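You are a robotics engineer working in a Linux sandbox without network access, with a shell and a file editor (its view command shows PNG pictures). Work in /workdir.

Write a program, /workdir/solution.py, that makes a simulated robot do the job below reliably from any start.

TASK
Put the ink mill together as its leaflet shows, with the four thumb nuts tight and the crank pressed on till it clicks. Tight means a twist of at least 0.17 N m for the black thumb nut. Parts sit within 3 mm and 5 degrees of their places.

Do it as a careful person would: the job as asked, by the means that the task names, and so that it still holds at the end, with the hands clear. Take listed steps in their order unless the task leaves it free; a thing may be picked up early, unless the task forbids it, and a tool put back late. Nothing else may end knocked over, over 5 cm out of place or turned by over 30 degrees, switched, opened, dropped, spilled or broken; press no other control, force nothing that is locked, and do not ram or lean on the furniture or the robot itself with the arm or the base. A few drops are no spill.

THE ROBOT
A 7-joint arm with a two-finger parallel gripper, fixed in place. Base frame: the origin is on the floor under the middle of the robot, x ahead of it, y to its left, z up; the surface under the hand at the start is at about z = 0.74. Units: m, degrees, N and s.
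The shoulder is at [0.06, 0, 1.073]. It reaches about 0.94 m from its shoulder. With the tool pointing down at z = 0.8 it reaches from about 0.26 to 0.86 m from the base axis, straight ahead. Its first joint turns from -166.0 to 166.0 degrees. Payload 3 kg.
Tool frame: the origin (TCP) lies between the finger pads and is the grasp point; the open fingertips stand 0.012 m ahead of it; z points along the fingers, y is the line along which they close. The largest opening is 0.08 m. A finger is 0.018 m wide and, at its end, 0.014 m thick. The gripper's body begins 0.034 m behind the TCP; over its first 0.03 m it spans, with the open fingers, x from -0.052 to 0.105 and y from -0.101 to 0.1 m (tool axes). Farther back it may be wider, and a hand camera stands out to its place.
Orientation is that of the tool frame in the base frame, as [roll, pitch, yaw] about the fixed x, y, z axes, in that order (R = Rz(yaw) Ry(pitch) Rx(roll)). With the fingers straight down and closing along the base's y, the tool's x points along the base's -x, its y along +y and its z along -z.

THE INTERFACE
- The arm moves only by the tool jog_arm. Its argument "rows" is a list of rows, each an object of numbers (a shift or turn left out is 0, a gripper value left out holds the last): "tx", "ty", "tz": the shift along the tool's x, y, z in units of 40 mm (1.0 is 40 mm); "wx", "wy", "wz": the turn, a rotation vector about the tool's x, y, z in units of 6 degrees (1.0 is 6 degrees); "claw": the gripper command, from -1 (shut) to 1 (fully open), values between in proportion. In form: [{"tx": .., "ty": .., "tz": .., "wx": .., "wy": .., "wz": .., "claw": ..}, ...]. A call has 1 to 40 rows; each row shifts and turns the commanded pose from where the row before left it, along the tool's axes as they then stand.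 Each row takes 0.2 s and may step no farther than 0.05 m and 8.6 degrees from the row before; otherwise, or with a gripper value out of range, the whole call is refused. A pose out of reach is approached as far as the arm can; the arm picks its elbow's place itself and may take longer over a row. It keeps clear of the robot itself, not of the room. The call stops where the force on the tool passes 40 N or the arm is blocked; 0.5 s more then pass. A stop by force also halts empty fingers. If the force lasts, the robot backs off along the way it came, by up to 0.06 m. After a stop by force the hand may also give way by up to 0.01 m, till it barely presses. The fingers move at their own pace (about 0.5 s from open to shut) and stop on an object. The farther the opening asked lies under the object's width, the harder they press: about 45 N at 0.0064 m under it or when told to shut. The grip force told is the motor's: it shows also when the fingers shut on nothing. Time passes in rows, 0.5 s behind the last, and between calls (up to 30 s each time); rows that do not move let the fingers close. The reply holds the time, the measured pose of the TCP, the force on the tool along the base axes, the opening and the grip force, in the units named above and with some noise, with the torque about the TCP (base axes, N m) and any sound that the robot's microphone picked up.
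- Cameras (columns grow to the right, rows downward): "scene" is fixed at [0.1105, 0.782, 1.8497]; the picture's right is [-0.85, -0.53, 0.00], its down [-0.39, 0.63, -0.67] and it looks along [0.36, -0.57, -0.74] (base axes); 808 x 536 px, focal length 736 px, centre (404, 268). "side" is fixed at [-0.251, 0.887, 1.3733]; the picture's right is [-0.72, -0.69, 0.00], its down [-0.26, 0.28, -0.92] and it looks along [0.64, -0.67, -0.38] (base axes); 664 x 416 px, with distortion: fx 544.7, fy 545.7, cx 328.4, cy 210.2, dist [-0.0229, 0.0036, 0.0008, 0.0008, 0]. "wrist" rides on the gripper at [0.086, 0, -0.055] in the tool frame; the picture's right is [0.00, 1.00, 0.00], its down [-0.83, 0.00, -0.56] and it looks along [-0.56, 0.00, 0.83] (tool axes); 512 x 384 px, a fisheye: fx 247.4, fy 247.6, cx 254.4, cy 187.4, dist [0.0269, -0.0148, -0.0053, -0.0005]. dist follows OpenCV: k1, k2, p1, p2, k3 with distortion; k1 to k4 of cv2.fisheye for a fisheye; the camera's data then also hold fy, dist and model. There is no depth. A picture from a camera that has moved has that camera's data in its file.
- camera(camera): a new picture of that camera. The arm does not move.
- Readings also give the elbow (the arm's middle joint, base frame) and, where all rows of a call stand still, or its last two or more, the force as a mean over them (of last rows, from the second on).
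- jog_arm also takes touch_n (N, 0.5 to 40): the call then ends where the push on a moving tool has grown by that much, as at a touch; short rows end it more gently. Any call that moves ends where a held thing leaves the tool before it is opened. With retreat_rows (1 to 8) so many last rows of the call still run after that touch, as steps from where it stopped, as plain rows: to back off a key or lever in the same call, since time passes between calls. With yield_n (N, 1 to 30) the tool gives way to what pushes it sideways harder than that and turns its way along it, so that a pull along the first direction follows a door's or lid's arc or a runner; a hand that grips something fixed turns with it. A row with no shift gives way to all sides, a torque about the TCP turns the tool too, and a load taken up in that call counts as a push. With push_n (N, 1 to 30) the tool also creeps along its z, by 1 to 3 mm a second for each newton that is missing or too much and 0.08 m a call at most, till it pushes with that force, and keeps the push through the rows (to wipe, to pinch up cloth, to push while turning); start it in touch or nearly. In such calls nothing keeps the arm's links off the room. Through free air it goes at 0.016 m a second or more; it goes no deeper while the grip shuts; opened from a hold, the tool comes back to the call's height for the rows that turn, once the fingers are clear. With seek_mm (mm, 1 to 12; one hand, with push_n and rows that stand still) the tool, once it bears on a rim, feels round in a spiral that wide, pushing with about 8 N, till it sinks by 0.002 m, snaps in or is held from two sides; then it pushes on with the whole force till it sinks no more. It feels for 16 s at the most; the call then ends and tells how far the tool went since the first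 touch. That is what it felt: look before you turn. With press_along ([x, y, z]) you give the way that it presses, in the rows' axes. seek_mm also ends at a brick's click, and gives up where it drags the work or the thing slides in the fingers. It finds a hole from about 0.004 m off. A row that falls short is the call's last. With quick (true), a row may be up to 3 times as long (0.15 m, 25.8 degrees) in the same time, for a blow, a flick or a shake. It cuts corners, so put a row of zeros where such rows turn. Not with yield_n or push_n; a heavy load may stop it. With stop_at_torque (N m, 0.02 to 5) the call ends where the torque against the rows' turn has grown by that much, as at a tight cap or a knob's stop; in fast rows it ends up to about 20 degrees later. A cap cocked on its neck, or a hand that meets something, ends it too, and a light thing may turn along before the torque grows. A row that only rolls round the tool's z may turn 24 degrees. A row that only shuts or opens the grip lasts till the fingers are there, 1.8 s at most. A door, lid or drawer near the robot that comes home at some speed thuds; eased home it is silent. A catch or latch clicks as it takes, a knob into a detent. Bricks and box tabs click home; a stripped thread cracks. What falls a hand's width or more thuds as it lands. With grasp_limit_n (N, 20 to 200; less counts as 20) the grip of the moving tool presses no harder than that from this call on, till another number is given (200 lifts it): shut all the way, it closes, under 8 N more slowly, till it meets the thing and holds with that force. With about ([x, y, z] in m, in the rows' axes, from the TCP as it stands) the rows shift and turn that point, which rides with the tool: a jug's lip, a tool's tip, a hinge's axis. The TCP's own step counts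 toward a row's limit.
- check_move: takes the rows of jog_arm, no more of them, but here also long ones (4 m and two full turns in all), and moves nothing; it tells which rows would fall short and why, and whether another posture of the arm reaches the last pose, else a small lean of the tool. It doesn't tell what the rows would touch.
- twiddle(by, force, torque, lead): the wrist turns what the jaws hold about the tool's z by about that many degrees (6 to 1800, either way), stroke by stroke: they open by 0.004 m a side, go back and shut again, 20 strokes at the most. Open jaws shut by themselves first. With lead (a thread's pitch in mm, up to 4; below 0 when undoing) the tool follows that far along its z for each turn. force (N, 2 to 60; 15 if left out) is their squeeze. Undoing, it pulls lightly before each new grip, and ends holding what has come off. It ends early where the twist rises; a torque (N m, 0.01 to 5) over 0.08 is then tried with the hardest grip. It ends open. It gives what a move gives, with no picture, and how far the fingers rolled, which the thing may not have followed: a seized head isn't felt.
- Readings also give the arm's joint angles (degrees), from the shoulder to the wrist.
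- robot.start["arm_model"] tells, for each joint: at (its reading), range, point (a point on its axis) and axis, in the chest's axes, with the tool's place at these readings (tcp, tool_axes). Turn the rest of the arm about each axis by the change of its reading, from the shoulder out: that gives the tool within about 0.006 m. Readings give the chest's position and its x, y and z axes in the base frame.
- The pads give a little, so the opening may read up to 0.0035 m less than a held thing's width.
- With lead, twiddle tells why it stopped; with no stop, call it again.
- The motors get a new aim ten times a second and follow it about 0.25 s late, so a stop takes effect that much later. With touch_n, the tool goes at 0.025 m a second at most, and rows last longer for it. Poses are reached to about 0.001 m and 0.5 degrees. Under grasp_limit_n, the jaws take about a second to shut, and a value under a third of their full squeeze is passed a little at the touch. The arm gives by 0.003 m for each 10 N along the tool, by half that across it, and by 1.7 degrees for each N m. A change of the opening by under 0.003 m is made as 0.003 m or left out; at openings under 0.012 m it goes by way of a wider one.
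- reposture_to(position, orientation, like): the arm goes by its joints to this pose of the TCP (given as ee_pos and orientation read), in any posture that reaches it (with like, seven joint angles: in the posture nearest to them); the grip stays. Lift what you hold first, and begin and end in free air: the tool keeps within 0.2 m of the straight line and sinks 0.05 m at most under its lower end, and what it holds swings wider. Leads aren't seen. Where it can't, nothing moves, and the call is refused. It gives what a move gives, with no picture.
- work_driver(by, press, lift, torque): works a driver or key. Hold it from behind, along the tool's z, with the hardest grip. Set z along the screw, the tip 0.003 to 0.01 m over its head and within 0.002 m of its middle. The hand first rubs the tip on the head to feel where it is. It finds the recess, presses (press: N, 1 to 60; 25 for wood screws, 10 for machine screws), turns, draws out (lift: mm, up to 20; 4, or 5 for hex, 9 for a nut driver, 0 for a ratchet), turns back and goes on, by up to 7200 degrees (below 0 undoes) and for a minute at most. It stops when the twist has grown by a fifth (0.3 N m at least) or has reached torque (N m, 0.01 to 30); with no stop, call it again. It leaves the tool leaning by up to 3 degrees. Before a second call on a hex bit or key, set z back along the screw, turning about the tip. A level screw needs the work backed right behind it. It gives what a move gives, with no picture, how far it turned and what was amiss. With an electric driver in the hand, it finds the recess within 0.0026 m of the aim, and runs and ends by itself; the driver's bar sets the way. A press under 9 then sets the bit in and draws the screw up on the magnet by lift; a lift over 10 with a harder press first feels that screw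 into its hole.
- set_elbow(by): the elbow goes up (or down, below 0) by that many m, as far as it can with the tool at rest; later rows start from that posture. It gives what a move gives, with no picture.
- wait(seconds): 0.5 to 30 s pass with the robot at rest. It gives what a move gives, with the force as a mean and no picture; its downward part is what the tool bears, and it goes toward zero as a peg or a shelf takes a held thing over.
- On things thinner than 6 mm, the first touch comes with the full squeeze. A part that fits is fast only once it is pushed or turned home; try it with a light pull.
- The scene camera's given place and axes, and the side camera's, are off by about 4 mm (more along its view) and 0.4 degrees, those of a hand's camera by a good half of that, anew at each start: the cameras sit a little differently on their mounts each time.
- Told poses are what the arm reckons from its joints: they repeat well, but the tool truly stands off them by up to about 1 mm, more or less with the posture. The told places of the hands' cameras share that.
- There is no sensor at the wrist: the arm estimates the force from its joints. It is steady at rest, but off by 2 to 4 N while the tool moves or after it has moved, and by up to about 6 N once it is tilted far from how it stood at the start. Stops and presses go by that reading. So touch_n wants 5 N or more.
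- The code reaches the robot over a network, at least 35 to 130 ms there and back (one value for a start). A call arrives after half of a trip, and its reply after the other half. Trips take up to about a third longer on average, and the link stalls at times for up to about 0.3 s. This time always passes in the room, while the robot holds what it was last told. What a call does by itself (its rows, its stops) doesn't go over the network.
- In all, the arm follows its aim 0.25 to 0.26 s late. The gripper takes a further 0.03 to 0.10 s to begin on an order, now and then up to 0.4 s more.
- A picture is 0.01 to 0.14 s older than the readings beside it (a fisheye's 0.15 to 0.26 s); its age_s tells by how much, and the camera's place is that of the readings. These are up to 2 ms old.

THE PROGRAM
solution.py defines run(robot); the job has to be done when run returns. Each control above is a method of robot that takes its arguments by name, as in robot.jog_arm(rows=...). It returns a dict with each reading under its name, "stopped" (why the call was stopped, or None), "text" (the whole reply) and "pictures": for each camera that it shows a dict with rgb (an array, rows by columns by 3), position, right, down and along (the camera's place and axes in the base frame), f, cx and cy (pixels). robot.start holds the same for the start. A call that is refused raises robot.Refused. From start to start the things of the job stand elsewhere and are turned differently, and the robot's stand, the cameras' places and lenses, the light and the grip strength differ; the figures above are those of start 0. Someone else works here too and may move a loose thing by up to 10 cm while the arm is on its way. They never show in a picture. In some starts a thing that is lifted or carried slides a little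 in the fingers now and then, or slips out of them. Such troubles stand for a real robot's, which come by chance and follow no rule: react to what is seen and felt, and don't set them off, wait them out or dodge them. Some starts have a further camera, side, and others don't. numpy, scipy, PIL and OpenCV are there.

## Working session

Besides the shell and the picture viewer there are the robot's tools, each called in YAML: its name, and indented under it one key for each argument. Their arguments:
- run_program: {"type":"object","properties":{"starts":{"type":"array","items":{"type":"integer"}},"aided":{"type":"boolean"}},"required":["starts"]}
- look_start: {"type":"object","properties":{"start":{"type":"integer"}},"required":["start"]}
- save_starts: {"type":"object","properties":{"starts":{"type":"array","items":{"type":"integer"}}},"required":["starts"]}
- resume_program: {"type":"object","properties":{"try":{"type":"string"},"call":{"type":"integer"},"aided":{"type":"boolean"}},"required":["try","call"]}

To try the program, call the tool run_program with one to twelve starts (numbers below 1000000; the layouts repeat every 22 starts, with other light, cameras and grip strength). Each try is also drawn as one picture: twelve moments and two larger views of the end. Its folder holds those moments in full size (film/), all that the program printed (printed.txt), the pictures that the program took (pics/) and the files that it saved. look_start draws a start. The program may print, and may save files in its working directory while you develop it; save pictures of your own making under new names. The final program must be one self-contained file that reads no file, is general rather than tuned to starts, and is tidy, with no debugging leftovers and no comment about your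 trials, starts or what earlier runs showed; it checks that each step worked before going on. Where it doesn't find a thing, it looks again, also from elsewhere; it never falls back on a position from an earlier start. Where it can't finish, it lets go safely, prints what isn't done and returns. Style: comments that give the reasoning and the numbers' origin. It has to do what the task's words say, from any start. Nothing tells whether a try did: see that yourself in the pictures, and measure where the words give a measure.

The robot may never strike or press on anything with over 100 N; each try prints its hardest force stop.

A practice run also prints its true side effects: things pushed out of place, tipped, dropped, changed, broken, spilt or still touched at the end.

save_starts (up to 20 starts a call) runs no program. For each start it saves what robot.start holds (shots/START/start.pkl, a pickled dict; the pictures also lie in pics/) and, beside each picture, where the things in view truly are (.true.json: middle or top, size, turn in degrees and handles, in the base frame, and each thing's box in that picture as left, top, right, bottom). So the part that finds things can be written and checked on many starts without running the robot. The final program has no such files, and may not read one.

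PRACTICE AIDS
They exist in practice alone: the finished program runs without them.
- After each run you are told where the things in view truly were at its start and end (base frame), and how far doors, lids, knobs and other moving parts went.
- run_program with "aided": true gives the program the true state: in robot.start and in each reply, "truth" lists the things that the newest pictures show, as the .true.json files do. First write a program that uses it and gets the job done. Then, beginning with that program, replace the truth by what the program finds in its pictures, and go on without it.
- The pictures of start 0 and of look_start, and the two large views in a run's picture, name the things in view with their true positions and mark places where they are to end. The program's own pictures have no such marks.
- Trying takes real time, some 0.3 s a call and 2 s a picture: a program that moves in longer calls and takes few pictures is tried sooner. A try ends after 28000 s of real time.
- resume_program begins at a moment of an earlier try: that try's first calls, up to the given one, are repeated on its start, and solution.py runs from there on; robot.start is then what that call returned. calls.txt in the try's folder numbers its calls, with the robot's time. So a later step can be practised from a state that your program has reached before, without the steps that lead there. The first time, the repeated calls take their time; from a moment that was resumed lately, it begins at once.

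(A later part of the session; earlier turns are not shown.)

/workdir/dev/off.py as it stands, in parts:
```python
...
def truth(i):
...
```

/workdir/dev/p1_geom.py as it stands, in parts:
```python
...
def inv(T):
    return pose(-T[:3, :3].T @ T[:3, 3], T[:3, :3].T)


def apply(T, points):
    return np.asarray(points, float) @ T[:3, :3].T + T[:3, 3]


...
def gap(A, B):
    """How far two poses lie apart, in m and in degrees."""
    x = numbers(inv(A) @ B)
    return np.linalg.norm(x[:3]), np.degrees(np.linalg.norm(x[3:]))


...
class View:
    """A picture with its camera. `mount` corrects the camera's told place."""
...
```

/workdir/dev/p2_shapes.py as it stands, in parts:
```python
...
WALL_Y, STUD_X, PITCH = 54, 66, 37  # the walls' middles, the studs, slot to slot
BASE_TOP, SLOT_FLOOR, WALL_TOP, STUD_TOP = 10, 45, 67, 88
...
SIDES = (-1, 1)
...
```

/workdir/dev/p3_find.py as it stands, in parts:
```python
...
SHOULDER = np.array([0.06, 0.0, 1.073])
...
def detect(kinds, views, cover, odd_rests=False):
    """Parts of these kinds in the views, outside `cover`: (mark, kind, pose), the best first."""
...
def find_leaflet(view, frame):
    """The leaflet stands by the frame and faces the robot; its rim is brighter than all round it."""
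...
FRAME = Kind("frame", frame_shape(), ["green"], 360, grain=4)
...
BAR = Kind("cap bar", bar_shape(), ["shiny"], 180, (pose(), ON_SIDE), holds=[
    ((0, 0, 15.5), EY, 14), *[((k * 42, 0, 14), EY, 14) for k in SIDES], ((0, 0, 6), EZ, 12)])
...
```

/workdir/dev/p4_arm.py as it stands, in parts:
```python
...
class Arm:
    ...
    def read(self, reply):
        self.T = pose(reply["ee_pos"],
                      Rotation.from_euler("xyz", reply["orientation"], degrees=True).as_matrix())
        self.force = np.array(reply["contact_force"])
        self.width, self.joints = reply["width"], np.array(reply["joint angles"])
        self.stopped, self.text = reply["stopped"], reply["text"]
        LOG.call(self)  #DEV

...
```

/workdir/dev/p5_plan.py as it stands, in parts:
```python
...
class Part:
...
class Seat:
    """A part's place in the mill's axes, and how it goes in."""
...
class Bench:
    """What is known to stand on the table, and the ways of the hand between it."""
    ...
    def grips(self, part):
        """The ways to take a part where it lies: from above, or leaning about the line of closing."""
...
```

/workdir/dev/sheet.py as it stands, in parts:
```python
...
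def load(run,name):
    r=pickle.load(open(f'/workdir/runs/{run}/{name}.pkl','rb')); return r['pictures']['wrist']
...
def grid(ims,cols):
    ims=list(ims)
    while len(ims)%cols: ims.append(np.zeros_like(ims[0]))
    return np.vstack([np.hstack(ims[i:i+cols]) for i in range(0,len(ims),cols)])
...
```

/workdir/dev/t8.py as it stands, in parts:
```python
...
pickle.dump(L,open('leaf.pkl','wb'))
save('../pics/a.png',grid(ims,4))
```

```bash
cd /workdir; cat dev/p4_arm.py; cat dev/p5_plan.py
```

```text
# ---------------------------------------------------------------- the arm

DOWN = pose(R=np.diag([-1.0, 1.0, -1.0]))  # fingers down, camera on the side of -x
FINGERTIP = 0.012
FLANGE_TO_TCP, WRIST_OFFSET = 0.21, 0.088  # from the arm model's joint axes
UPPER_ARM, FOREARM = 0.3266, 0.3928  # shoulder to elbow to wrist
LONGEST = 0.7145  # of the two together, with the elbow still bent the right way
TOUCH = 6  # N; the force reading is off by up to 4 N in motion


def posture(T):
    """The elbow and the wrist's centre, and the angles of joints 6 and 7, with the tool at T.

    This is the posture of longest reach: elbow up, wrist on the shoulder's side.
    """
    axis = T[:3, 2]
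    top = T[:3, 3] - FLANGE_TO_TCP * axis
    toward = unit(SHOULDER - top - ((SHOULDER - top) @ axis) * axis)
    wrist = top + WRIST_OFFSET * toward
    reach = np.linalg.norm(wrist - SHOULDER)
    out = (wrist - SHOULDER) / reach
    along = min((UPPER_ARM ** 2 - FOREARM ** 2 + reach ** 2) / (2 * reach), UPPER_ARM)
    elbow = (SHOULDER + along * out
             + np.sqrt(UPPER_ARM ** 2 - along ** 2) * unit((axis @ out) * out - axis))
    forearm = unit(wrist - elbow)
    bend = np.degrees(np.arctan2(-forearm @ toward, forearm @ axis))
    roll = np.degrees(np.arctan2(-toward @ T[:3, 1], toward @ T[:3, 0]))
    return elbow, wrist, bend, (roll + 225) % 360 - 225


def polar(T):
    """A pose as distance, bearing and height from the shoulder, lean (two numbers) and spin."""
    bearing = heading(T[:3, 3] - SHOULDER)
    R = (turn(EZ, -bearing) @ T)[:3, :3]
    lean = unit(np.cross(-EZ, R[:, 2])) * angle(-EZ, R[:, 2])
    spin = heading(-(Rotation.from_rotvec(-lean, degrees=True).apply(R[:, 0])))
    return np.array([np.linalg.norm((T[:3, 3] - SHOULDER)[:2]), bearing, T[2, 3], *lean[:2],
                     (spin + 135) % 360 - 135])


def from_polar(x):
    lean = pose(R=Rotation.from_rotvec((x[3], x[4], 0), degrees=True).as_matrix())
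    return (shift(*SHOULDER[:2], x[2]) @ turn(EZ, x[1]) @ shift(x[0]) @ lean
            @ turn(EZ, x[5]) @ DOWN)


def straight(A, B, step, degrees=7.0):
    """Poses on the straight way from A (left out) to B."""
    distance, turned = gap(A, B)
    n = max(1, int(np.ceil(max(distance / step, turned / degrees))))
    x = numbers(inv(A) @ B)
    return [A @ motion(x * k / n) for k in range(1, n + 1)]


def within_reach(T, slack=0.0):
    """Whether the arm gets there with room left in its elbow and its last two joints."""
    _, wrist, bend, roll = posture(T)
    return (0.21 - 10 * slack < np.linalg.norm(wrist - SHOULDER) < LONGEST + slack
            and -5 < bend < 160 and -192 - 5000 * slack < roll < 102 + 5000 * slack)


def raised(T, height):
    return shift(z=height) @ T


class Arm:
    """The robot's controls in terms of poses. `T` is the tool's measured pose."""

    def __init__(self, robot):
        self.robot = robot
        self.read(robot.start)

    def read(self, reply):
        self.T = pose(reply["ee_pos"],
                      Rotation.from_euler("xyz", reply["orientation"], degrees=True).as_matrix())
        self.force = np.array(reply["contact_force"])
        self.width, self.joints = reply["width"], np.array(reply["joint angles"])
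        self.stopped, self.text = reply["stopped"], reply["text"]
        LOG.call(self)  #DEV

    def follow(self, poses, opening=None, **options):
        """Moves through the poses, one a row. Tells whether it came to the last.

        Rows are counted from the measured pose, so the arm's lag never adds up.
        """
        rows = []
        for before, after in zip([self.T, *poses], poses):
            x = numbers(inv(before) @ after)
            rows.append(dict(zip(("tx", "ty", "tz", "wx", "wy", "wz"),
                                 map(float, np.r_[x[:3] / 0.04, np.degrees(x[3:]) / 6]))))
        if opening is not None:
            rows[0]["claw"] = float(np.clip(opening / 0.04 - 1, -1, 1))
        for first in range(0, len(rows), 40):
            self.read(self.robot.jog_arm(rows=rows[first:first + 40], **options))
            if self.stopped or "out of reach" in self.text:
                return False
        return True

    def move(self, T, step=0.02, **options):
        """Goes straight to T and rests a moment, so that a picture would be a fresh one."""
        return self.follow([*straight(self.T, T, step), T], **options)

    def feel(self, T, step=0.004, touch=TOUCH):
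        """Goes straight to T unless it touches something. Tells whether the way was free."""
        return self.follow(straight(self.T, T, step), touch_n=touch)

    def settle(self, T, tolerance=0.4 * MM, degrees=0.25):
        """Nudges the tool to T: the joints stick, so it goes in jumps of up to 1 mm."""
        for gain in (1, 0.8, 0.7, 0.6, 0.6, 0.5):
            miss = numbers(inv(self.T) @ T)
            if np.linalg.norm(miss[:3]) < tolerance and np.degrees(np.linalg.norm(miss[3:])) < degrees:
                return
            self.move(self.T @ motion(gain * miss))

    def grip(self, opening):
        self.follow([self.T], opening=opening)


# ---------------------------------------------------------------- planning

RELEASE = 3 * MM  # how far each finger backs off a seated part
TALLEST = 0.135  # the finished mill (115 mm) and some air
DETOUR = 5.0  # the cost of taking a part twice


@dataclasses.dataclass(eq=False)
class Part:
    kind: Kind
    T: np.ndarray
    mark: float = 1.0
    fitted: bool = False  # it is in the mill, or isn't to be moved at all
    failed: list = dataclasses.field(default_factory=list)  # grips that were blocked


@dataclasses.dataclass(eq=False)
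class Seat:
    """A part's place in the mill's axes, and how it goes in."""
    kind: Kind
    at: tuple  # mm
    entry: float  # mm before that place, where the narrow fit begins
    turns: tuple = (pose(), turn(EZ, 180))  # the turns of the part that are all the same
    way: tuple = (0, 0, -1)
    short: float = 0.0  # mm before that place, where the fingers have to let go
    tilt: float = 21.0  # the most that the tool may lean there

    def poses(self, frame):
        return [frame @ pose(np.array(self.at) * MM) @ R for R in self.turns]


@dataclasses.dataclass
class Plan:
    cost: float
    grip: np.ndarray  # the tool's pose at the part
    width: float
    opening: float
    goal: np.ndarray = None  # the part's pose afterwards
    final: bool = False  # the goal is the seat, not a better place on the table


def leaflet_steps():
    """The seats in the order of the leaflet."""
    rolls = tuple(turn(EY, a) for a in range(-40, 41, 10))
    return [
        Seat(DISH, (-PITCH, 0, BASE_TOP), 4),
        *[Seat(BLOCK, (x, k * WALL_Y, SLOT_FLOOR), WALL_TOP - SLOT_FLOOR)
          for k in SIDES for x in (PITCH, 0, -PITCH)],
        *[Seat(ROLLER, (x, 0, AXLE_Z), 14, rolls) for x in (PITCH, -PITCH)],
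        Seat(DRIVE, (0, 0, AXLE_Z), 14, rolls),
        *[Seat(BAR, (0, k * WALL_Y, WALL_TOP), STUD_TOP - WALL_TOP) for k in SIDES],
        *[Seat(NUT, (j * STUD_X, k * WALL_Y, BAR_TOP), STUD_TOP - BAR_TOP,
               tuple(turn(EZ, a) for a in range(0, 360, 30)), tilt=1)
          for j, k in ((-1, -1), (1, 1), (1, -1), (-1, 1))],
        Seat(HOPPER, (PITCH / 2, 0, BAR_TOP), 10),
        Seat(GUARD, (0, GUARD_Y, BASE_TOP), 21, (pose(),), short=9),
        Seat(CRANK, (0, -68, AXLE_Z), 15, (turn(EY, 90), turn(EY, -90)), way=(0, 1, 0)),
    ]


class Bench:
    """What is known to stand on the table, and the ways of the hand between it."""

    def __init__(self, frame, leaflet):
        self.frame = Part(FRAME, frame, fitted=True)
        self.parts = [self.frame, Part(LEAFLET, leaflet, fitted=True)]
        # Cells of 1 cm that may hold something unknown, such as the neighbour's
        # things. A cell is struck out once the table has been seen through it.
        cells = np.mgrid[-0.7:0.7:0.01, -0.7:0.7:0.01, 0.008:0.13:0.01].reshape(3, -1).T
        cells = apply(frame, cells)
        self.cells = cells[np.linalg.norm(cells[:, :2] - SHOULDER[:2], axis=1) < 1.0]
        self.doubted = np.zeros(len(self.cells), bool)

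    def cover(self, but=None):
        return [(p.kind.shape, p.T) for p in self.parts if p is not but]

    def carve(self, view):
        grid = np.mgrid[0:view.size[0]:4, 0:view.size[1]:4].T
        known = covered(view, view.on_level(grid.reshape(-1, 2), TABLE_Z), self.cover(), 5 * MM)
        known = cv2.resize(np.float32(known).reshape(grid.shape[:2]), tuple(view.size)) > 0
        clear = cv2.erode(np.uint8(known | colour_maps(view)["table"]), np.ones((2, 2), np.uint8))
        pixels = view.project(self.cells)
        seen = view.inside(pixels) & shows(view, "open", pixels)
        keep = np.ones(len(seen), bool)
        keep[seen] = clear[tuple(np.rint(pixels[seen]).astype(int).T[::-1])] == 0
        self.cells, self.doubted = self.cells[keep], (self.doubted | seen)[keep]

    def room(self, T, opening, but=None):
        """How far the hand at T keeps from the table and from the known things."""
        hand, back = hand_shape(round(opening, 3)), inv(T)
        elbow, wrist = posture(T)[:2]
        low = apply(T, hand.corners)[:, 2] - TABLE_Z
        # The fingertips have to come near the table; the rest should keep off it.
        least = min(low[hand.corners[:, 2] < 0].min() - 3 * MM, wrist[2] - TABLE_Z - 0.075)
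        for part in self.parts:
            middle = apply(part.T, part.kind.middle)
            if part is but or np.linalg.norm(middle - T[:3, 3]) > part.kind.radius + 0.35:
                continue
            points = part.kind.points[::4 if part.kind is LEAFLET else 1]
            points = apply(part.T, points)
            points = points[points[:, 2] > TABLE_Z + low.min() - 0.015]
            if len(points):
                way = unit(elbow - wrist)
                off = points - wrist - np.outer(np.maximum((points - wrist) @ way, 0), way)
                away = min(-hand.depth(apply(back, points)).max(),
                           np.sqrt((off * off).sum(1).min()) - 0.075)  # the forearm's radius
                least = min(least, away - (8 * MM if part.kind is LEAFLET else 0))
        return least

    def cost(self, T, opening, but=None, least=1.5 * MM):
        """What speaks against having the hand at T; infinite where it can't be there."""
        if not within_reach(T) or (room := self.room(T, opening, but)) < least:
            return np.inf
        cells = self.cells[self.doubted]
        cells = cells[np.abs(cells - T[:3, 3]).max(1) < 0.2]
        hits = np.sum(hand_shape(round(opening, 3)).depth(apply(inv(T), cells)) > -3 * MM)
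        return 0.15 * max(0, 10 - room / MM) + 0.7 * np.log1p(hits) + 0.5 * (not within_reach(T, -0.002))

    def grips(self, part):
        """The ways to take a part where it lies: from above, or leaning about the line of closing."""
        found = []
        for rank, (at, axis, width) in enumerate(part.kind.holds):
            line = part.T[:3, :3] @ axis
            if abs(line[2]) > 0.2:
                continue
            for y, lean in itertools.product(np.outer(SIDES, unit(line * (1, 1, 0))), range(-50, 51, 10)):
                T = turn(y, lean) @ pose(R=np.array([cross(y, -EZ), y, -EZ]).T)
                T[:3, 3] = apply(part.T, at)
                # A leaning fingertip reaches lower with its corner.
                lower = FINGERTIP * (np.cos(np.radians(lean)) - 1) + 0.009 * abs(np.sin(np.radians(lean)))
                T[2, 3] = max(T[2, 3], TABLE_Z + FINGERTIP + 2 * MM) + lower
                if not within_reach(T) or any(alike(T, B, 0.01, 15) for B in part.failed):
                    continue
                for play in (7 * MM, 4 * MM, 2.5 * MM):
                    opening = min(max(width + 2 * play, 0.013), 0.08)
                    own = apply(inv(T) @ part.T, part.kind.points)
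                    if hand_shape(round(opening, 3)).depth(own).max() > -MM and part.kind is not DISH:
                        continue
                    cost = self.cost(T, opening, part)
                    if cost < np.inf:
                        found.append(Plan(cost + 0.03 * abs(lean) + 0.1 * (7 - play / MM)
                                          + 0.3 * (rank > 0 and part.kind.period > 0), T, width, opening))
                        break
        return sorted(found, key=lambda plan: plan.cost)

    def direct(self, part, seat, grips):
        """The best grip that also suits the seat, or None."""
        best, way = None, self.frame.T[:3, :3] @ seat.way
        for plan, goal in itertools.product(grips, seat.poses(self.frame.T)):
            T = pose(-seat.short * MM * way) @ goal @ inv(part.T) @ plan.grip
            lean = angle(T[:3, 2], -EZ)
            if lean > seat.tilt or plan.width < 0.01 or (best and plan.cost + 0.06 * lean >= best.cost):
                continue
            cost = plan.cost + 0.06 * lean + max(
                self.cost(pose(-back * MM * way) @ T, plan.width + 2 * RELEASE, part, 0.7 * MM)
                for back in (0, seat.entry + 10))
            if cost < (best.cost if best else np.inf):
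                best = dataclasses.replace(plan, cost=cost, goal=goal, final=True)
        return best

    def free_spots(self, part):
        """Places on bare table at a handy distance, the roomiest first."""
        bearing = heading(self.frame.T[:3, 3] - SHOULDER)
        spots = np.array([from_polar((r, bearing + a, TABLE_Z, 0, 0, 0))[:3, 3]
                          for r in np.arange(0.44, 0.71, 0.02) for a in range(-30, 31, 2)])
        taken = [apply(p.T, p.kind.points[::5]) for p in self.parts if p is not part]
        taken = np.concatenate([*taken, self.cells[self.cells[:, 2] < TABLE_Z + 0.02]])
        free = cKDTree(taken[:, :2]).query(spots[:, :2])[0] - part.kind.radius
        merit = np.minimum(free, 0.07) - 0.05 * np.linalg.norm(spots - part.T[:3, 3], axis=1)
        return [spots[k] for k in np.argsort(-merit) if free[k] > 0.01][:24:6]

    def aside(self, part, grips):
        """The best way to put a part down on a free spot, upright or nearer to it; or None."""
        best = None
        ups = [part.T[:3, :3] @ rest[2, :3] for rest in part.kind.rests[:part.kind.usual]]
        up = max(ups, key=lambda u: u[2])
        for spot, plan in itertools.product(self.free_spots(part), grips):
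            y = plan.grip[:3, 1]
            if abs(up @ y) > 0.3 or (best and plan.cost >= best.cost):
                continue
            tip = np.degrees(np.arctan2(cross(up, EZ) @ y, up[2]))
            upright = turn(y, tip if abs(tip) < 120 else np.copysign(90, tip)) @ part.T
            for yaw in range(0, 360, 30):
                goal = turn(EZ, yaw) @ upright
                goal[:2, 3] += (spot - apply(goal, part.kind.middle))[:2]
                goal[2, 3] += TABLE_Z - apply(goal, part.kind.shape.corners)[:, 2].min()
                T = goal @ inv(part.T) @ plan.grip
                cost = plan.cost + 0.002 * gap(T, plan.grip)[1] + 0.01 * abs(angle(T[:3, 2], -EZ))
                low = apply(T, hand_shape(round(plan.opening, 3)).corners)[:, 2].min()
                if low > TABLE_Z + 0.5 * MM and (not best or cost < best.cost):
                    cost += self.cost(T, plan.opening, part)
                    if cost < (best.cost if best else np.inf):
                        best = dataclasses.replace(plan, cost=cost, goal=goal)
        return best

    def plan(self, part, seat):
        """Straight to the seat if that is handy, else first to a better place on the table."""
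        grips = self.grips(part)
        direct = self.direct(part, seat, grips)
        if direct and direct.cost < grips[0].cost + DETOUR:
            return direct
        aside = self.aside(part, grips)
        handy = np.linalg.norm(part.T[:2, 3] - aside.goal[:2, 3]) < 0.06 if aside else True
        return direct if direct and handy else aside

    def route(self, A, B, opening, load=None, but=None):
        """Rows from A to B: up, across in an arc round the robot, down. `load` is held, in the tool's axes."""
        hang = max(FINGERTIP, *(np.max(T[2, 3] - apply(T, load)[:, 2]) for T in (A, B))
                   ) if load is not None else FINGERTIP
        a, b = polar(A), polar(B)
        tries = [(0, 0)] if alike(A, B, 0.03, 20) else []
        tries += [(TABLE_Z + TALLEST + hang + more, pull)
                  for more in (0, 0.06) for pull in (0, 0.06, 0.12, 0.2)]
        best = None
        for height, pull in tries:
            stops = [a, b]
            if height:
                tops = [np.r_[x[:2], max(height, min(a[2], b[2])), x[3:]] for x in (a, b)]
                inner = [np.r_[max(x[0] - pull, min(x[0], 0.4)), x[1:]] for x in tops]
                stops = [a, tops[0], *inner, tops[1], b]
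            poses = []
            for x, y in zip(stops, stops[1:]):
                change = np.abs(y - x)
                far = np.linalg.norm([change[0], max(x[0], y[0]) * np.radians(change[1]), change[2]])
                turned = abs(y[1] + y[5] - x[1] - x[5]) + np.hypot(*change[3:5]) + 0.8 * change[1]
                n = int(np.ceil(max(far / 0.035, turned / 7.5) - 0.01))
                poses += [from_polar(x + (y - x) * (k + 1) / n) for k in range(n)]
            room = min([0.012] + [self.room(T, opening, but) if within_reach(T, 0.002) else -1
                                  for T in poses[:-1] if T[2, 3] > height - MM])
            if load is not None:
                room = min([room] + [-LEAFLET.shape.depth(apply(inv(self.parts[1].T) @ T, load)).max()
                                     for T in poses[:-1] if T[2, 3] > height - MM])
            if not best or room > best[0]:
                best = room, poses
            if room >= 0.012:
                break
        return [*best[1], B] if best[0] > 0 else None
```

```bash
cd /workdir; cat dev/off.py; cat dev/t12.py; cat dev/t10.py; cat dev/t9.py; cat dev/x_exp.py; cat dev/x_dev.py
```

```text
import json,pickle,time,sys,glob,os
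exec(''.join(open(f'/workdir/dev/{f}').read() for f in ('p1_geom.py','p2_shapes.py','p3_find.py','p4_arm.py','p5_plan.py')))
class LOG:
    def call(a): pass
from sheet import save,grid,load
np.set_printoptions(precision=2,suppress=True,linewidth=170)
KN=dict(dish=DISH,block=BLOCK,white=ROLLER,grey=DRIVE,bar=BAR,nut=NUT,hopper=HOPPER,guard=GUARD)
def truth(i):
    seen={}
    for c in ['scene','wrist','side']:
        for t in json.load(open(f'/workdir/shots/{i}/pics/000_{c}.true.json'))['things']: seen[tuple(t['centre'])]=t
    out=[]
    for t in seen.values():
        k=t['name'].split()[-1]; x,y,z=t['centre']; a=t['yaw']
        if k=='roller':
            k=t['name'].split()[0]
            if k=='white': T=shift(x,y,.7637)@turn(EZ,a+180)@shift(0,-0.0065,0)
            else: T=shift(x,y,.7637)@turn(EZ,a)@shift(0,0.001,0)
        else: T=shift(x,y,.74)@turn(EZ,a+90)
        out.append((KN[k],T))
    return out
def draw(v,items,scale=1,gain=1.3):
    im=np.clip(cv2.resize(v.rgb,None,fx=scale,fy=scale,interpolation=cv2.INTER_CUBIC)*float(gain),0,255).astype(np.uint8)
    for sh,T in items:
        e=Edges(v,sh,T,2,v.cover)
        if not len(e.points): continue
        for p,m,s in zip((v.project(apply(T,e.points))+0.5)*scale-0.5,e.misses(T),e.strength):
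            cv2.circle(im,(int(p[0]*16),int(p[1]*16)),8,(0,255,255) if abs(m)<1 and s>6 else (255,0,0),-1,cv2.LINE_AA,4)
    return im
from off import *
import off
frames=pickle.load(open('frames.pkl','rb'))
for i in map(int,sys.argv[1:]):
    st=pickle.load(open(f'../shots/{i}/start.pkl','rb')); v=View(st['pictures']['scene']); F=frames[i]; t0=time.time()
    B=Bench(F,find_leaflet(v,F)); B.parts+=[Part(k,T) for k,T in truth(i)]; B.carve(v); B.doubted[:]=False; B.cells=B.cells[:1]
    o=[]
    for seat in leaflet_steps():
        c=[p for p in B.parts if p.kind is seat.kind and not p.fitted]
        if not c:
            B.parts.append(Part(seat.kind,seat.poses(F)[0],fitted=True)); continue
        p=min(c,key=lambda p:polar(p.T)[0]); s=f'{seat.kind.name[:3]}{polar(p.T)[0]:.2f}'
        for n in range(3):
            pl=B.plan(p,seat)
            if not pl: s+=' NONE!'; break
            s+=f"{'' if pl.final else '>'}({angle(pl.grip[:3,2],-EZ):.0f},{pl.cost:.1f})"
            T2=pl.goal@inv(p.T)@pl.grip
            if B.route(raised(pl.grip,0.06),raised(T2,0.04),pl.width,apply(inv(pl.grip)@p.T,p.kind.shape.corners),p) is None: s+='NOROUTE'
            p.T=pl.goal
            if pl.final: break
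        p.T=seat.poses(F)[0]; p.fitted=True; o.append(s)
    print(i,round(time.time()-t0),*o)
from off import *
C=pickle.load(open('cal6.pkl','rb'))
def views(i):
    TC,M,F,L=C[i]; H=hand_shape(0.08,False); V=[]
    for n in [f'cal{k}' for k in range(4)]+[f'sur{k}' for k in range(6)]:
        v=View(load(f'006_start{i}',n),M); v.cover=[(H,v.told@inv(TC))]; V.append(v)
    return V
if __name__=='__main__':
  for i in map(int,sys.argv[1:]):
    TC,M,F,L=C[i]; V=views(i); t0=time.time()
    found=detect(list(WANTED),V,[(FRAME.shape,F),(LEAFLET.shape,L)])
    tr=truth(i); print('start',i,round(time.time()-t0,1))
    for kind in WANTED:
        o=[]
        for m,k,T in found:
            if k is kind:
                d=[(np.linalg.norm(T[:3,3]-U[:3,3]),U) for kk,U in tr if kk is k]
                e,U=min(d,key=lambda x:x[0]) if d else (1,T)
                a=(heading(T[:3,0])-heading(U[:3,0])+k.period/2)%max(k.period,1e-9)-k.period/2
                o.append(f'{m:.2f}:{e*1000:.1f}/{a:.0f}' if e<0.03 else f'{m:.2f}:({apply(inv(F),T[:3,3])[:2]})')
        print('  ',kind.name,WANTED[kind],*o)
from off import *
frames=pickle.load(open('frames.pkl','rb'))
out={}
for i in (1,2,4,5,6,10):
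    run=f'006_start{i}'; st=pickle.load(open(f'../runs/{run}/start.pkl','rb'))
    a=Arm(type('R',(),dict(start=st))); TC=inv(a.T)@View(st['pictures']['wrist']).told
    H=hand_shape(0.08,False); t0=time.time()
    M,F,s=calibrate([load(run,f'cal{k}') for k in range(4)],frames[i],lambda v:[(H,v.told@inv(TC))])
    L=find_leaflet(View(st['pictures']['scene']),F)
    print(i,numbers(TC)[:3]*1000,'mount',numbers(M)[:3]*1000,np.degrees(numbers(M)[3:]),'dF',numbers(inv(frames[i])@F)[:3]*1000,np.degrees(numbers(inv(frames[i])@F)[3:]),round(s,2),round(time.time()-t0,1))
    for n in ['cal0','cal1','cal2','cal3','sur0','sur3']:
        v=View(load(run,n),M); v.cover=[(H,v.told@inv(TC))]
        T,s=fit(FRAME.shape,[v],F,(2e-3,2e-3,2e-3,3e-3,3e-3,3e-3),(3,2,2)); x=numbers(inv(F)@T); print('   ',n,x[:3]*1000,np.degrees(x[3:]),round(s,2))
    out[i]=(TC,M,F,L)
pickle.dump(out,open('cal6.pkl','wb'))

LEAFLET = leaflet_shape()
FRAME = Kind("frame", frame_shape(), "green", 360, grain=5)
def find_leaflet(view,F):
    LEAF=LEAFLET
    pts=LEAF.points[::4]; mid=LEAF.points.mean(0)
    light=np.log(cv2.GaussianBlur(view.smooth.mean(2),(0,0),1.5)+5)
    def merit(R,places,off):
        inward=unit(np.cross(LEAF.tangents[::4],np.cross(mid-pts,LEAF.tangents[::4])))*off
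        a,b=(view.project(apply(R,pts+s*inward)+places[:,None]) for s in (1,-1))
        return np.mean(np.tanh(5*(view.sample(a,light)-view.sample(b,light)))*view.inside(a)*view.inside(b),1)
    best=[]
    g=np.mgrid[-0.4:0.41:0.02,-0.4:0.41:0.02,0:1].reshape(3,-1).T+F[:3,3]
    for yaw in heading(F[:3,3]-SHOULDER)+np.arange(-60,61,5):
        m=merit(turn(EZ,yaw),g,0.012); k=m.argmax(); best.append((m[k],yaw,g[k]))
    m,y,p=max(best,key=lambda b:b[0])
    return m,fit(LEAF,[view],pose(p)@turn(EZ,y),reaches=(8,5,3,2))[0]
def run(robot):
    a=Arm(robot); pickle.dump(robot.start,open('start.pkl','wb'))
    v=View(robot.start['pictures']['scene']); res=[]
    for b in blobs(v,'green',[],0.008,0.08):
        for m,T in guesses(FRAME,v,b,FRAME.rests[0]):
            T,s,cov=fit(FRAME.shape,[v],T,reaches=(4,3,2,2)); res.append((s*FRAME.likeness(v,T),T))
    F=max(res,key=lambda r:r[0])[1]
    def go(T):
        x0,x1=polar(a.aim),polar(T); n=int(max(gap(a.aim,T)[0]/0.035,np.abs(x1-x0)[[1,3,4,5]].sum()/7))+1
        ok=a.follow([from_polar(x0+(x1-x0)*k/n) for k in range(1,n+1)]+[T])
        if not ok: print('short',a.text)
    x=polar(F@DOWN)
    go(from_polar([x[0]-0.1,x[1],1.0,0,0,-90]))
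    for i,spin in enumerate((-90,0,90,180)):
        go(from_polar([x[0],x[1],0.89,0,0,spin])); keep(robot,f'cal{i}')
    go(from_polar([x[0],x[1],0.95,0,0,90]))
    for i,(X,Y) in enumerate([(-0.02,0),(-0.02,0.27),(-0.27,0.27),(-0.27,0),(-0.27,-0.27),(-0.02,-0.27)]):
        p=polar(F@shift(X,Y,0.21)@DOWN); p[0]=np.clip(p[0],0.32,0.77)
        go(from_polar(p)); keep(robot,f'sur{i}')
    keep(robot,'scene1','scene')

import pickle,time
np.set_printoptions(precision=2,suppress=True,linewidth=170)
def show(tag,a,T=None):
    T=a.aim if T is None else T
    x=numbers(inv(T)@a.T)
    print(tag,a.text.split('\n')[0],'err',x[:3]*1000,np.degrees(x[3:]),'F',a.force,'w',a.width,a.squeeze,a.stopped or '')
def keep(robot,name,cam='wrist'):
    rep=robot.camera(camera=cam); pickle.dump(rep,open(f'{name}.pkl','wb')); return rep['pictures'][cam]
```

View /workdir/start0/pics/000_scene.png

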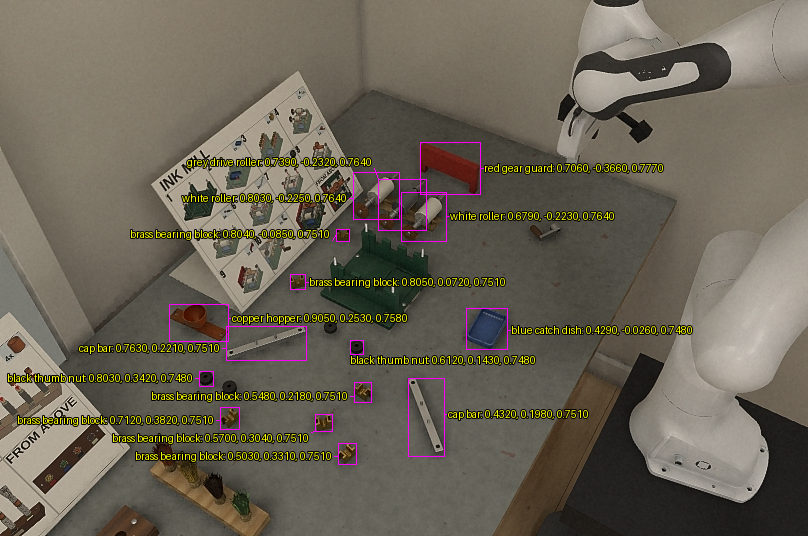

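```bash
cd /workdir/dev; sed -i 's/B.doubted\[:\]=False; B.cells=B.cells\[:1\]/B.cells=B.cells[:1]; B.doubted=B.doubted[:1]\&False/' t12.py; (python t12.py 0 1 2 3 > /tmp/a.txt 2>&1 &) ; python t12.py 4 5 6 7; sleep 5; cat /tmp/a.txt; ls ../pics | tail -50; cat sheet.py
```

```text
4 8 dis0.59(0,0.7) bea0.32(0,0.5) bea0.53(0,1.0) bea0.60(0,0.5) bea0.64(0,0.8) bea0.73>(0,0.3)(0,0.5) bea0.73>(10,2.2)(0,0.5) whi0.72(0,1.3) whi0.80(10,1.4) dri0.76(0,1.0) cap0.61(0,1.3) cap0.62>(0,0.0)>(0,0.0)>(0,0.0) thu0.43(0,0.3) thu0.55(0,0.4) hop0.84(20,2.1) gua0.79(10,2.1)
5 7 dis0.56(0,0.8) bea0.46(0,0.5) bea0.52(0,0.5) bea0.54(0,0.5) bea0.54>(20,1.6)(0,0.5) bea0.59(0,0.5) bea0.64>(10,1.5)(0,0.5) whi0.71(0,1.2) whi0.82(10,2.0) dri0.76(0,1.3) cap0.58(0,1.8) cap0.71 NONE! thu0.46(0,0.3) thu0.69(0,0.4) hop0.75(0,0.3) gua0.80(10,2.1)
6 6 dis0.47(0,0.7) bea0.34(0,0.5) bea0.47(0,0.5) bea0.47(0,0.5) bea0.56(10,3.4) bea0.72(20,3.1) bea0.72 NONE! whi0.67(0,1.2) whi0.76(0,1.4) dri0.71(0,1.0) cap0.46(0,1.3) cap0.59>(0,0.0)>(0,0.0)>(0,0.0) thu0.56(0,0.3) thu0.67(0,0.4) hop0.71(0,0.0) gua0.78(10,2.1)
7 5 dis0.76(0,0.8) bea0.51(0,0.5) bea0.57(0,0.5) bea0.65(0,0.5) bea0.66(0,0.5) bea0.83(20,2.9) bea0.85 NONE! whi0.74(0,1.2) whi0.85(20,1.7) dri0.79(0,1.0) cap0.59(0,1.3) cap0.78>(0,0.6)>(0,0.0)>(0,0.0) thu0.54(0,0.3) thu0.69(0,0.4) hop0.77(0,0.0) gua0.87>(10,0.7)(10,2.1)
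0 6 dis0.37(0,0.8) bea0.53(0,0.5) bea0.55(0,0.5) bea0.59(0,0.5) bea0.75 NONE! bea0.75 NONE! bea0.76(0,0.5) whi0.66(0,1.1) whi0.78(0,1.3) dri0.72(0,1.0) cap0.42(0,1.3) cap0.74>(0,0.3)>(0,0.0)>(0,0.0) thu0.57(0,0.3) thu0.82>(10,0.4)(0,0.4) hop0.88 NONE! gua0.74(10,2.1)
1 6 dis0.62(0,0.8) bea0.53>(0,0.3)(0,0.5) bea0.54(0,0.5) bea0.66>(10,0.7)(0,0.5) bea0.67 NONE! bea0.78(0,0.5) bea0.80>(10,0.8)(0,0.5) whi0.73(0,1.2) whi0.84(20,1.7) dri0.78(0,1.0) cap0.49(0,1.3) cap0.53 NONE! thu0.42(0,0.3) thu0.70(0,0.4) hop0.85(20,2.1) gua0.85(20,3.0)
2 8 dis0.48(0,0.8) bea0.47(10,2.4) bea0.52(0,0.5) bea0.65(0,0.5) bea0.70(0,0.5) bea0.72(0,0.5) bea0.77(0,0.5) whi0.63(0,1.2) whi0.75(0,1.3) dri0.69(10,1.6) cap0.43(0,1.3) cap0.85>(10,1.9)>(0,0.0)>(0,0.0) thu0.59>(10,1.2)(0,0.3) thu0.64(0,0.4) hop0.74(10,2.1) gua0.70(10,2.1)
3 6 dis0.56(0,0.8) bea0.46(0,0.5) bea0.47(0,0.5) bea0.53>(20,2.1)(0,0.5) bea0.58(0,0.5) bea0.61(0,0.5) bea0.71>(0,0.9)(0,0.5) whi0.65(0,1.3) whi0.77(0,0.5) dri0.71(0,1.0) cap0.47(10,2.4) cap0.70 NONE! thu0.55(0,0.3) thu0.70(0,0.4) hop0.41(0,0.0) gua0.84(20,3.0)
a.png
b.png
l1.png
l2.png
l3.png
sheet0.png
sheet1.png
sheet2.png
sheet3.png
sheet4.png
import sys; sys.path.insert(0,'/workdir/dev')
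from camutil import *
def load(run,name):
    r=pickle.load(open(f'/workdir/runs/{run}/{name}.pkl','rb')); return r['pictures']['wrist']
def virt(c,target,half,n=400,gain=1.5):
    """upright pinhole close-up of target"""
    t=np.array(target,float); z=t-c['position']; z/=np.linalg.norm(z)
    x=np.cross(z,[0,0,1.]) if abs(z[2])<0.995 else -np.array(c['right']); x=x-z*(x@z); x/=np.linalg.norm(x); y=np.cross(z,x)
    s=2*half/n
    im=rectify(c,t-x*half-y*half,x*s,y*s,n,n)
    return np.clip(im*float(gain),0,255).astype(np.uint8)
def grid(ims,cols):
    ims=list(ims)
    while len(ims)%cols: ims.append(np.zeros_like(ims[0]))
    return np.vstack([np.hstack(ims[i:i+cols]) for i in range(0,len(ims),cols)])
def ortho(c,o,ex,ey,hx,hy,s=0.00025,gain=1.8,tick=0.01):
    """plane through o; picture right=ex, picture up=ey; ticks labelled in mm"""
    o=np.array(o,float); ex=np.array(ex,float); ey=np.array(ey,float)
    w,h=int(2*hx/s),int(2*hy/s)
    im=np.clip(rectify(c,o-ex*hx+ey*hy,ex*s,-ey*s,w,h)*float(gain),0,255).astype(np.uint8)
    for i in range(-int(hx/tick),int(hx/tick)+1):
        u=int(round((hx+i*tick)/s))
        cv2.putText(im,str(round(i*tick*1000)),(u-8,10),0,0.33,(255,255,0),1)
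        for j in range(-int(hy/tick),int(hy/tick)+1):
            v=int(round((hy-j*tick)/s))
            cv2.circle(im,(u,v),1,(255,0,255) if i and j else (255,255,0),-1)
            if i==0: cv2.putText(im,str(round(j*tick*1000)),(0,v+3),0,0.33,(255,255,0),1)
    return im
```

```bash
cd /workdir/dev; python - <<'E'
import re
s=open('p5_plan.py').read()
s=s.replace("""        *[Seat(BAR, (0, k * WALL_Y, WALL_TOP), STUD_TOP - WALL_TOP) for k in SIDES],
""","""        Seat(BAR, (0, -WALL_Y, WALL_TOP), STUD_TOP - WALL_TOP),
        Seat(BAR, (0, WALL_Y, WALL_TOP), STUD_TOP - WALL_TOP, short=10.5),  # a finger meets the gears
""")
open('p5_plan.py','w').write(s)
s=open('t12.py').read()
s=s.replace("if not pl: s+=' NONE!'; break","if not pl: s+=f' NONE!{len(B.grips(p))}@{apply(inv(F),p.T[:3,3])[:2]}'; break")
s=s.replace("print(i,round(time.time()-t0),*o)","print(i,round(time.time()-t0),*[x for x in o if 'NO' in x or x.count('>')>1])")
open('t12.py','w').write(s)
E
(python t12.py 0 1 2 3 4 5 6 7 8 9 > /tmp/a.txt 2>&1 &) ; python t12.py 10 11 12 13 14 15 16 17 18 19; sleep 10; cat /tmp/a.txt
```

```text
10 6 bea0.87 NONE!0@[0.09 0.34]
11 6 bea0.78 NONE!0@[ 0.14 -0.01]
12 6
13 7 thu0.74 NONE!0@[0.13 0.04]
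14 7 bea0.86 NONE!0@[0.15 0.28]
15 6 bea0.80 NONE!0@[ 0.12 -0.08] gua0.90 NONE!0@[ 0.11 -0.38]
16 5 bea0.77 NONE!0@[ 0.11 -0.07]
17 5 gua0.89 NONE!0@[ 0.08 -0.35]
18 6
19 6
0 7 bea0.75 NONE!0@[0.14 0.08] bea0.75 NONE!0@[ 0.14 -0.07] hop0.88 NONE!0@[0.24 0.26]
1 7 bea0.67 NONE!0@[-0.   -0.11] cap0.53 NONE!0@[-0.12  0.01]
2 7
3 7 cap0.70 NONE!0@[0.09 0.2 ]
4 6
5 8 cap0.71 NONE!0@[0.1  0.03]
6 5 bea0.72 NONE!0@[0.11 0.1 ]
7 4 bea0.85 NONE!0@[ 0.12 -0.09]
8 7 bea0.77 NONE!0@[0.14 0.01]
9 6
```

```bash
cd /workdir/dev; cat > t13.py <<'E'
from off import *
frames=pickle.load(open('frames.pkl','rb'))
def top(B,F,n=480,half=0.48,extra=()):
    im=np.full((n,n,3),255,np.uint8); s=n/2/half
    def px(P):
        q=apply(inv(F),P); return np.c_[n/2-q[:,1]*s,n/2-(q[:,0]-0.0)*s].astype(int),q[:,2]
    for p in B.parts:
        uv,z=px(apply(p.T,p.kind.points))
        for (u,v),h in sorted(zip(uv.tolist(),z),key=lambda a:a[1]):
            c=int(min(255,h*2000)); cv2.circle(im,(u,v),1,(c,100,255-c),-1)
    for r in (0.8,0.9):
        uv,_=px(np.array([SHOULDER+r*np.array([np.cos(a),np.sin(a),0]) for a in np.arange(0,6.3,0.02)]))
        cv2.polylines(im,[uv.astype(np.int32)],True,(0,160,0))
    return im
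if __name__=='__main__':
    ims=[]
    for i in map(int,sys.argv[1:]):
        st=pickle.load(open(f'../shots/{i}/start.pkl','rb')); v=View(st['pictures']['scene']); F=frames[i]
        B=Bench(F,find_leaflet(v,F)); B.parts+=[Part(k,T) for k,T in truth(i)]
        im=top(B,F); cv2.putText(im,str(i),(5,20),0,0.7,(0,0,0),2); ims.append(im)
    cv2.imwrite('../pics/a.png',grid(ims,4)[...,::-1])
E
python t13.py 0 1 3 5 6 7 8 10 11 13 15 17
```

```text
(no output)
```

View /workdir/pics/a.png

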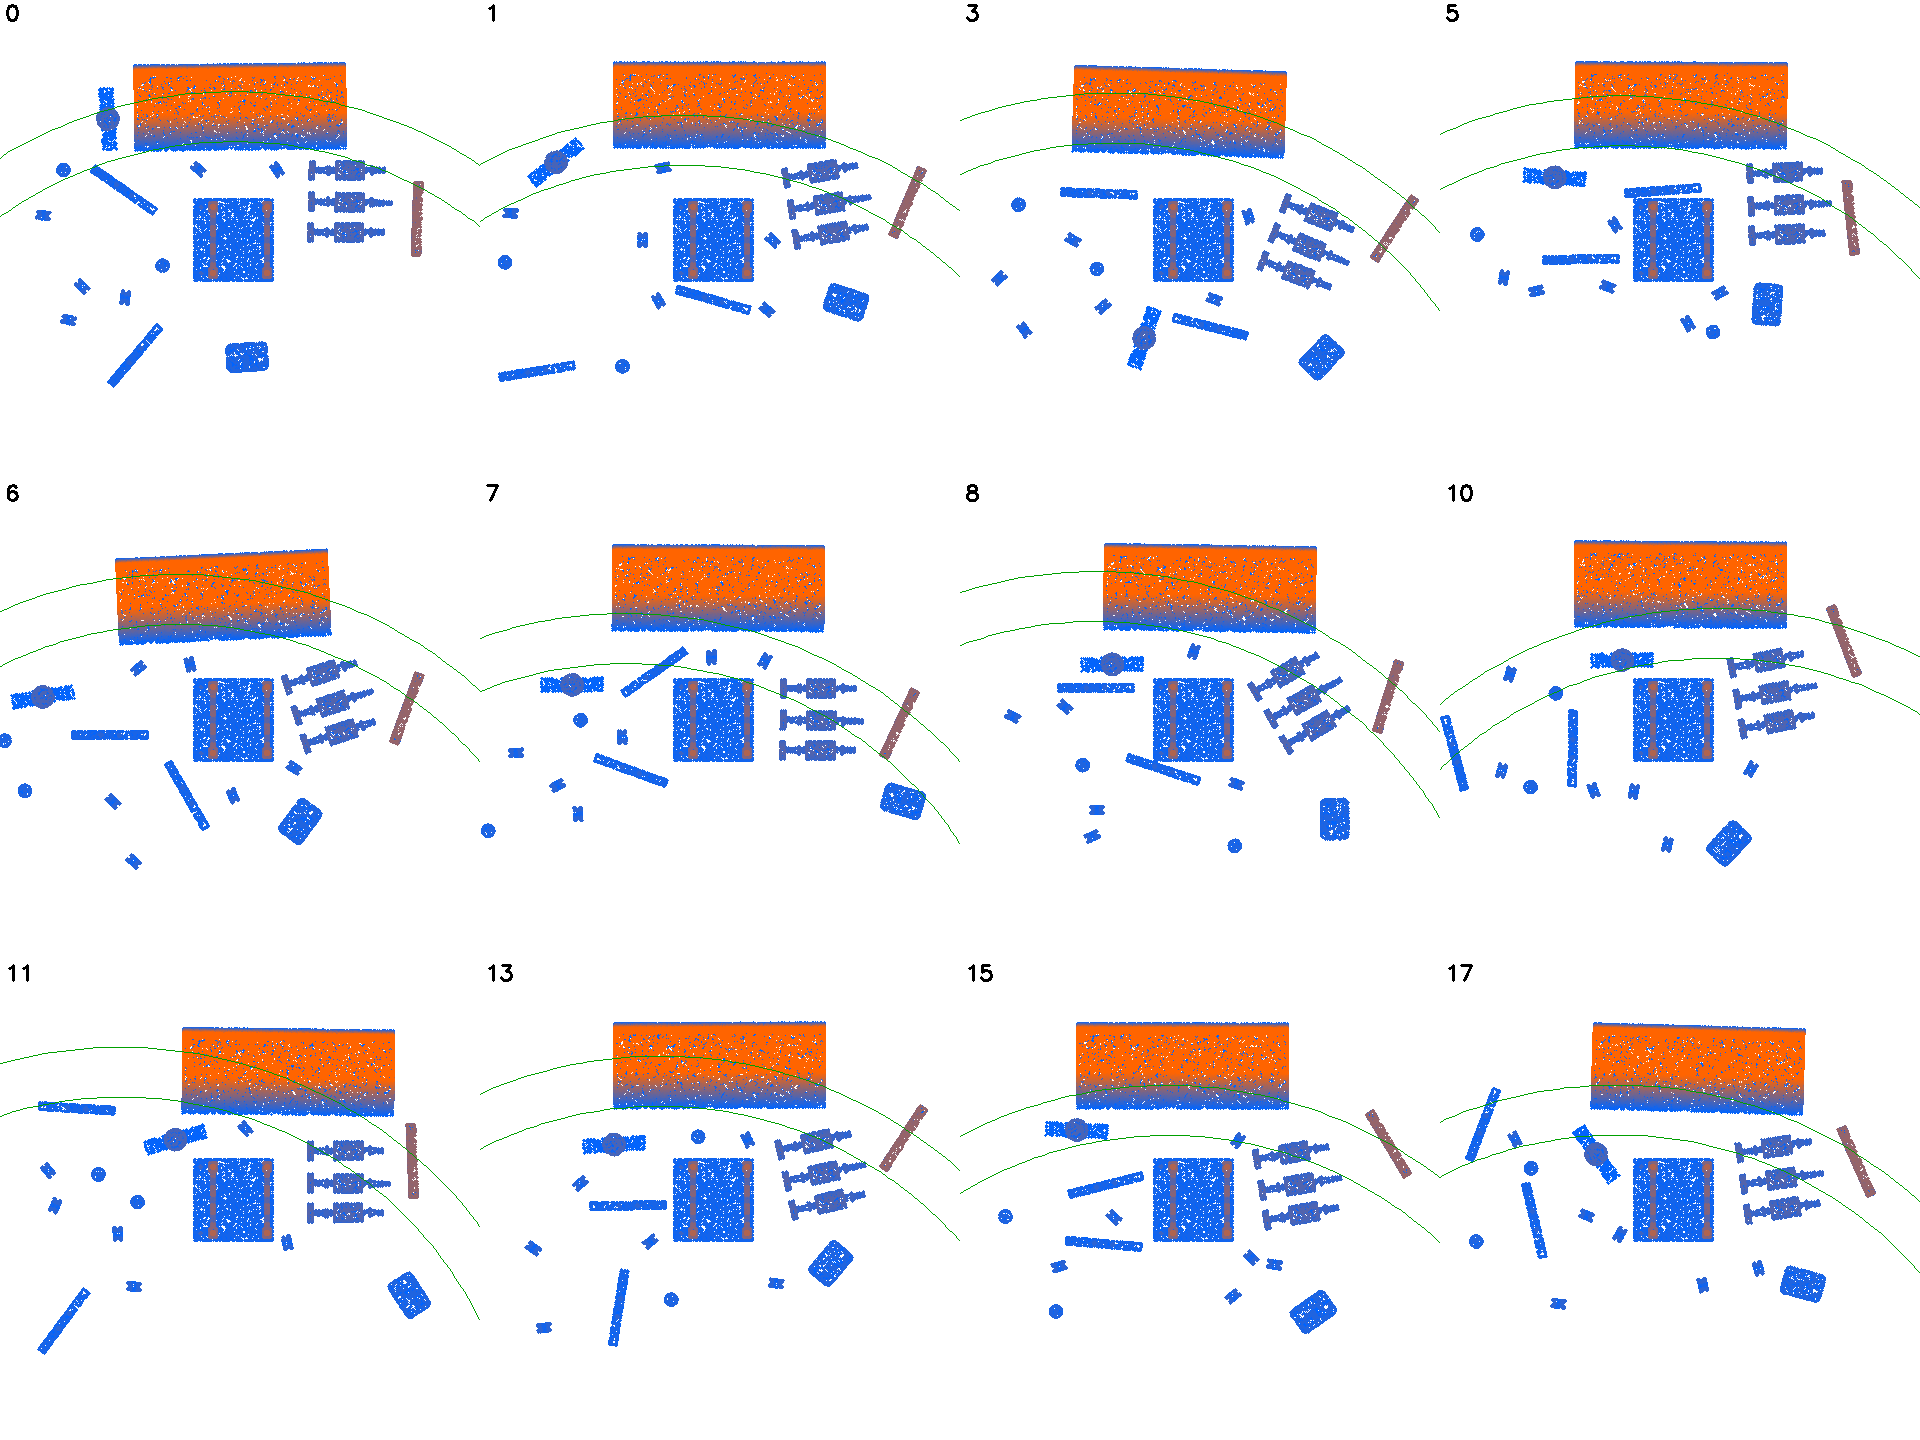

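```bash
cd /workdir/dev; cat > t14.py <<'E'
from off import *
frames=pickle.load(open('frames.pkl','rb'))
for i in range(20):
    st=pickle.load(open(f'../shots/{i}/start.pkl','rb')); t0=time.time(); o=[]
    for c in st['pictures']:
        v=View(st['pictures'][c])
        o.append((c,[(round(m,2),np.round(np.array(gap(T,frames[i]))*(1000,1)).tolist()) for m,k,T in detect([FRAME],[v],[])]))
    print(i,*o,round(time.time()-t0,1))
E
python t14.py; cat ../runs/006_start1/calls.txt | head -5; python - <<'E'
import pickle
r=pickle.load(open('/workdir/runs/006_start1/start.pkl','rb')); print(r.keys()); print(r['text'][:1500])
r=pickle.load(open('/workdir/runs/006_start1/cal0.pkl','rb')); print(r.keys()); print(r['text'][:600])
E
```

```text
0 ('scene', [(np.float64(0.74), [0.0, 0.0])]) ('wrist', []) ('side', []) 0.8
1 ('scene', [(np.float64(0.66), [0.0, 0.0])]) ('wrist', [(np.float64(0.71), [6.0, 0.0])]) ('side', []) 0.8
2 ('scene', [(np.float64(0.81), [0.0, 0.0])]) ('wrist', [(np.float64(0.57), [4.0, 1.0])]) ('side', []) 0.7
3 ('scene', [(np.float64(0.85), [0.0, 0.0])]) ('wrist', [(np.float64(0.76), [1.0, 0.0])]) ('side', []) 0.7
4 ('scene', [(np.float64(0.79), [0.0, 0.0])]) ('wrist', [(np.float64(0.63), [13.0, 0.0])]) ('side', []) 0.7
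5 ('scene', [(np.float64(0.82), [0.0, 0.0])]) ('wrist', [(np.float64(0.67), [7.0, 0.0])]) ('side', []) 0.7
6 ('scene', [(np.float64(0.54), [0.0, 0.0])]) ('wrist', [(np.float64(0.59), [8.0, 0.0])]) ('side', []) 0.7
7 ('scene', [(np.float64(0.61), [0.0, 0.0])]) ('wrist', []) ('side', []) 0.5
8 ('scene', [(np.float64(0.74), [0.0, 0.0])]) ('wrist', [(np.float64(0.55), [8.0, 1.0])]) ('side', []) 0.7
9 ('scene', [(np.float64(0.75), [0.0, 0.0])]) ('wrist', [(np.float64(0.41), [7.0, 4.0])]) ('side', []) 1.0
10 ('scene', [(np.float64(0.84), [0.0, 0.0])]) ('wrist', [(np.float64(0.73), [4.0, 0.0])]) ('side', []) 0.8
11 ('scene', [(np.float64(0.75), [2.0, 1.0])]) ('wrist', [(np.float64(0.73), [4.0, 2.0])]) ('side', []) 0.8
12 ('scene', [(np.float64(0.73), [0.0, 0.0])]) ('wrist', []) ('side', []) 0.4
13 ('scene', [(np.float64(0.81), [0.0, 0.0])]) ('wrist', [(np.float64(0.56), [7.0, 0.0])]) ('side', []) 0.6
14 ('scene', [(np.float64(0.81), [0.0, 0.0])]) ('wrist', [(np.float64(0.61), [3.0, 0.0])]) ('side', []) 0.7
15 ('scene', [(np.float64(0.84), [0.0, 0.0])]) ('wrist', [(np.float64(0.69), [14.0, 0.0])]) ('side', []) 0.7
16 ('scene', []) ('wrist', [(np.float64(0.69), [9.0, 0.0])]) ('side', []) 0.7
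17 ('scene', [(np.float64(0.67), [0.0, 0.0])]) ('wrist', [(np.float64(0.64), [7.0, 0.0])]) ('side', []) 0.7
18 ('scene', [(np.float64(0.61), [0.0, 0.0])]) ('wrist', []) ('side', []) 0.4
19 ('scene', [(np.float64(0.77), [0.0, 0.0])]) ('wrist', []) ('side', []) 0.4
1 5.7 s jog_arm
2 7.5 s jog_arm
3 7.5 s camera
4 10.9 s jog_arm
5 11.0 s camera
dict_keys(['stopped', 'text', 't', 'ee_pos', 'orientation', 'contact_force', 'wrist_torque', 'width', 'finger_force', 'joint angles', 'elbow', 'chest position', 'chest axes', 'pictures', 'arm_model'])
t: 0.0
ee_pos: [0.3605, -0.2019, 1.0532]
orientation: [180.0, 0.0, 180.0]
contact_force: [0.0, 0.0, 0.0]
wrist_torque: [0.0, 0.0, 0.0]
width: 0.0801
finger_force: 0.2
joint angles: [-26.2, -32.4, -7.4, 152.7, -4.6, 59.6, -30.1]
elbow: [-0.035, 0.035, 1.3839]
chest position: [-0.0001, 0.0002, 1.0729]
chest axes: [[1.0, 0.0004, 0.0], [-0.0004, 1.0, 0.0], [0.0, 0.0, 1.0]]
dict_keys(['stopped', 'text', 'taken', 'pictures'])
taken
```

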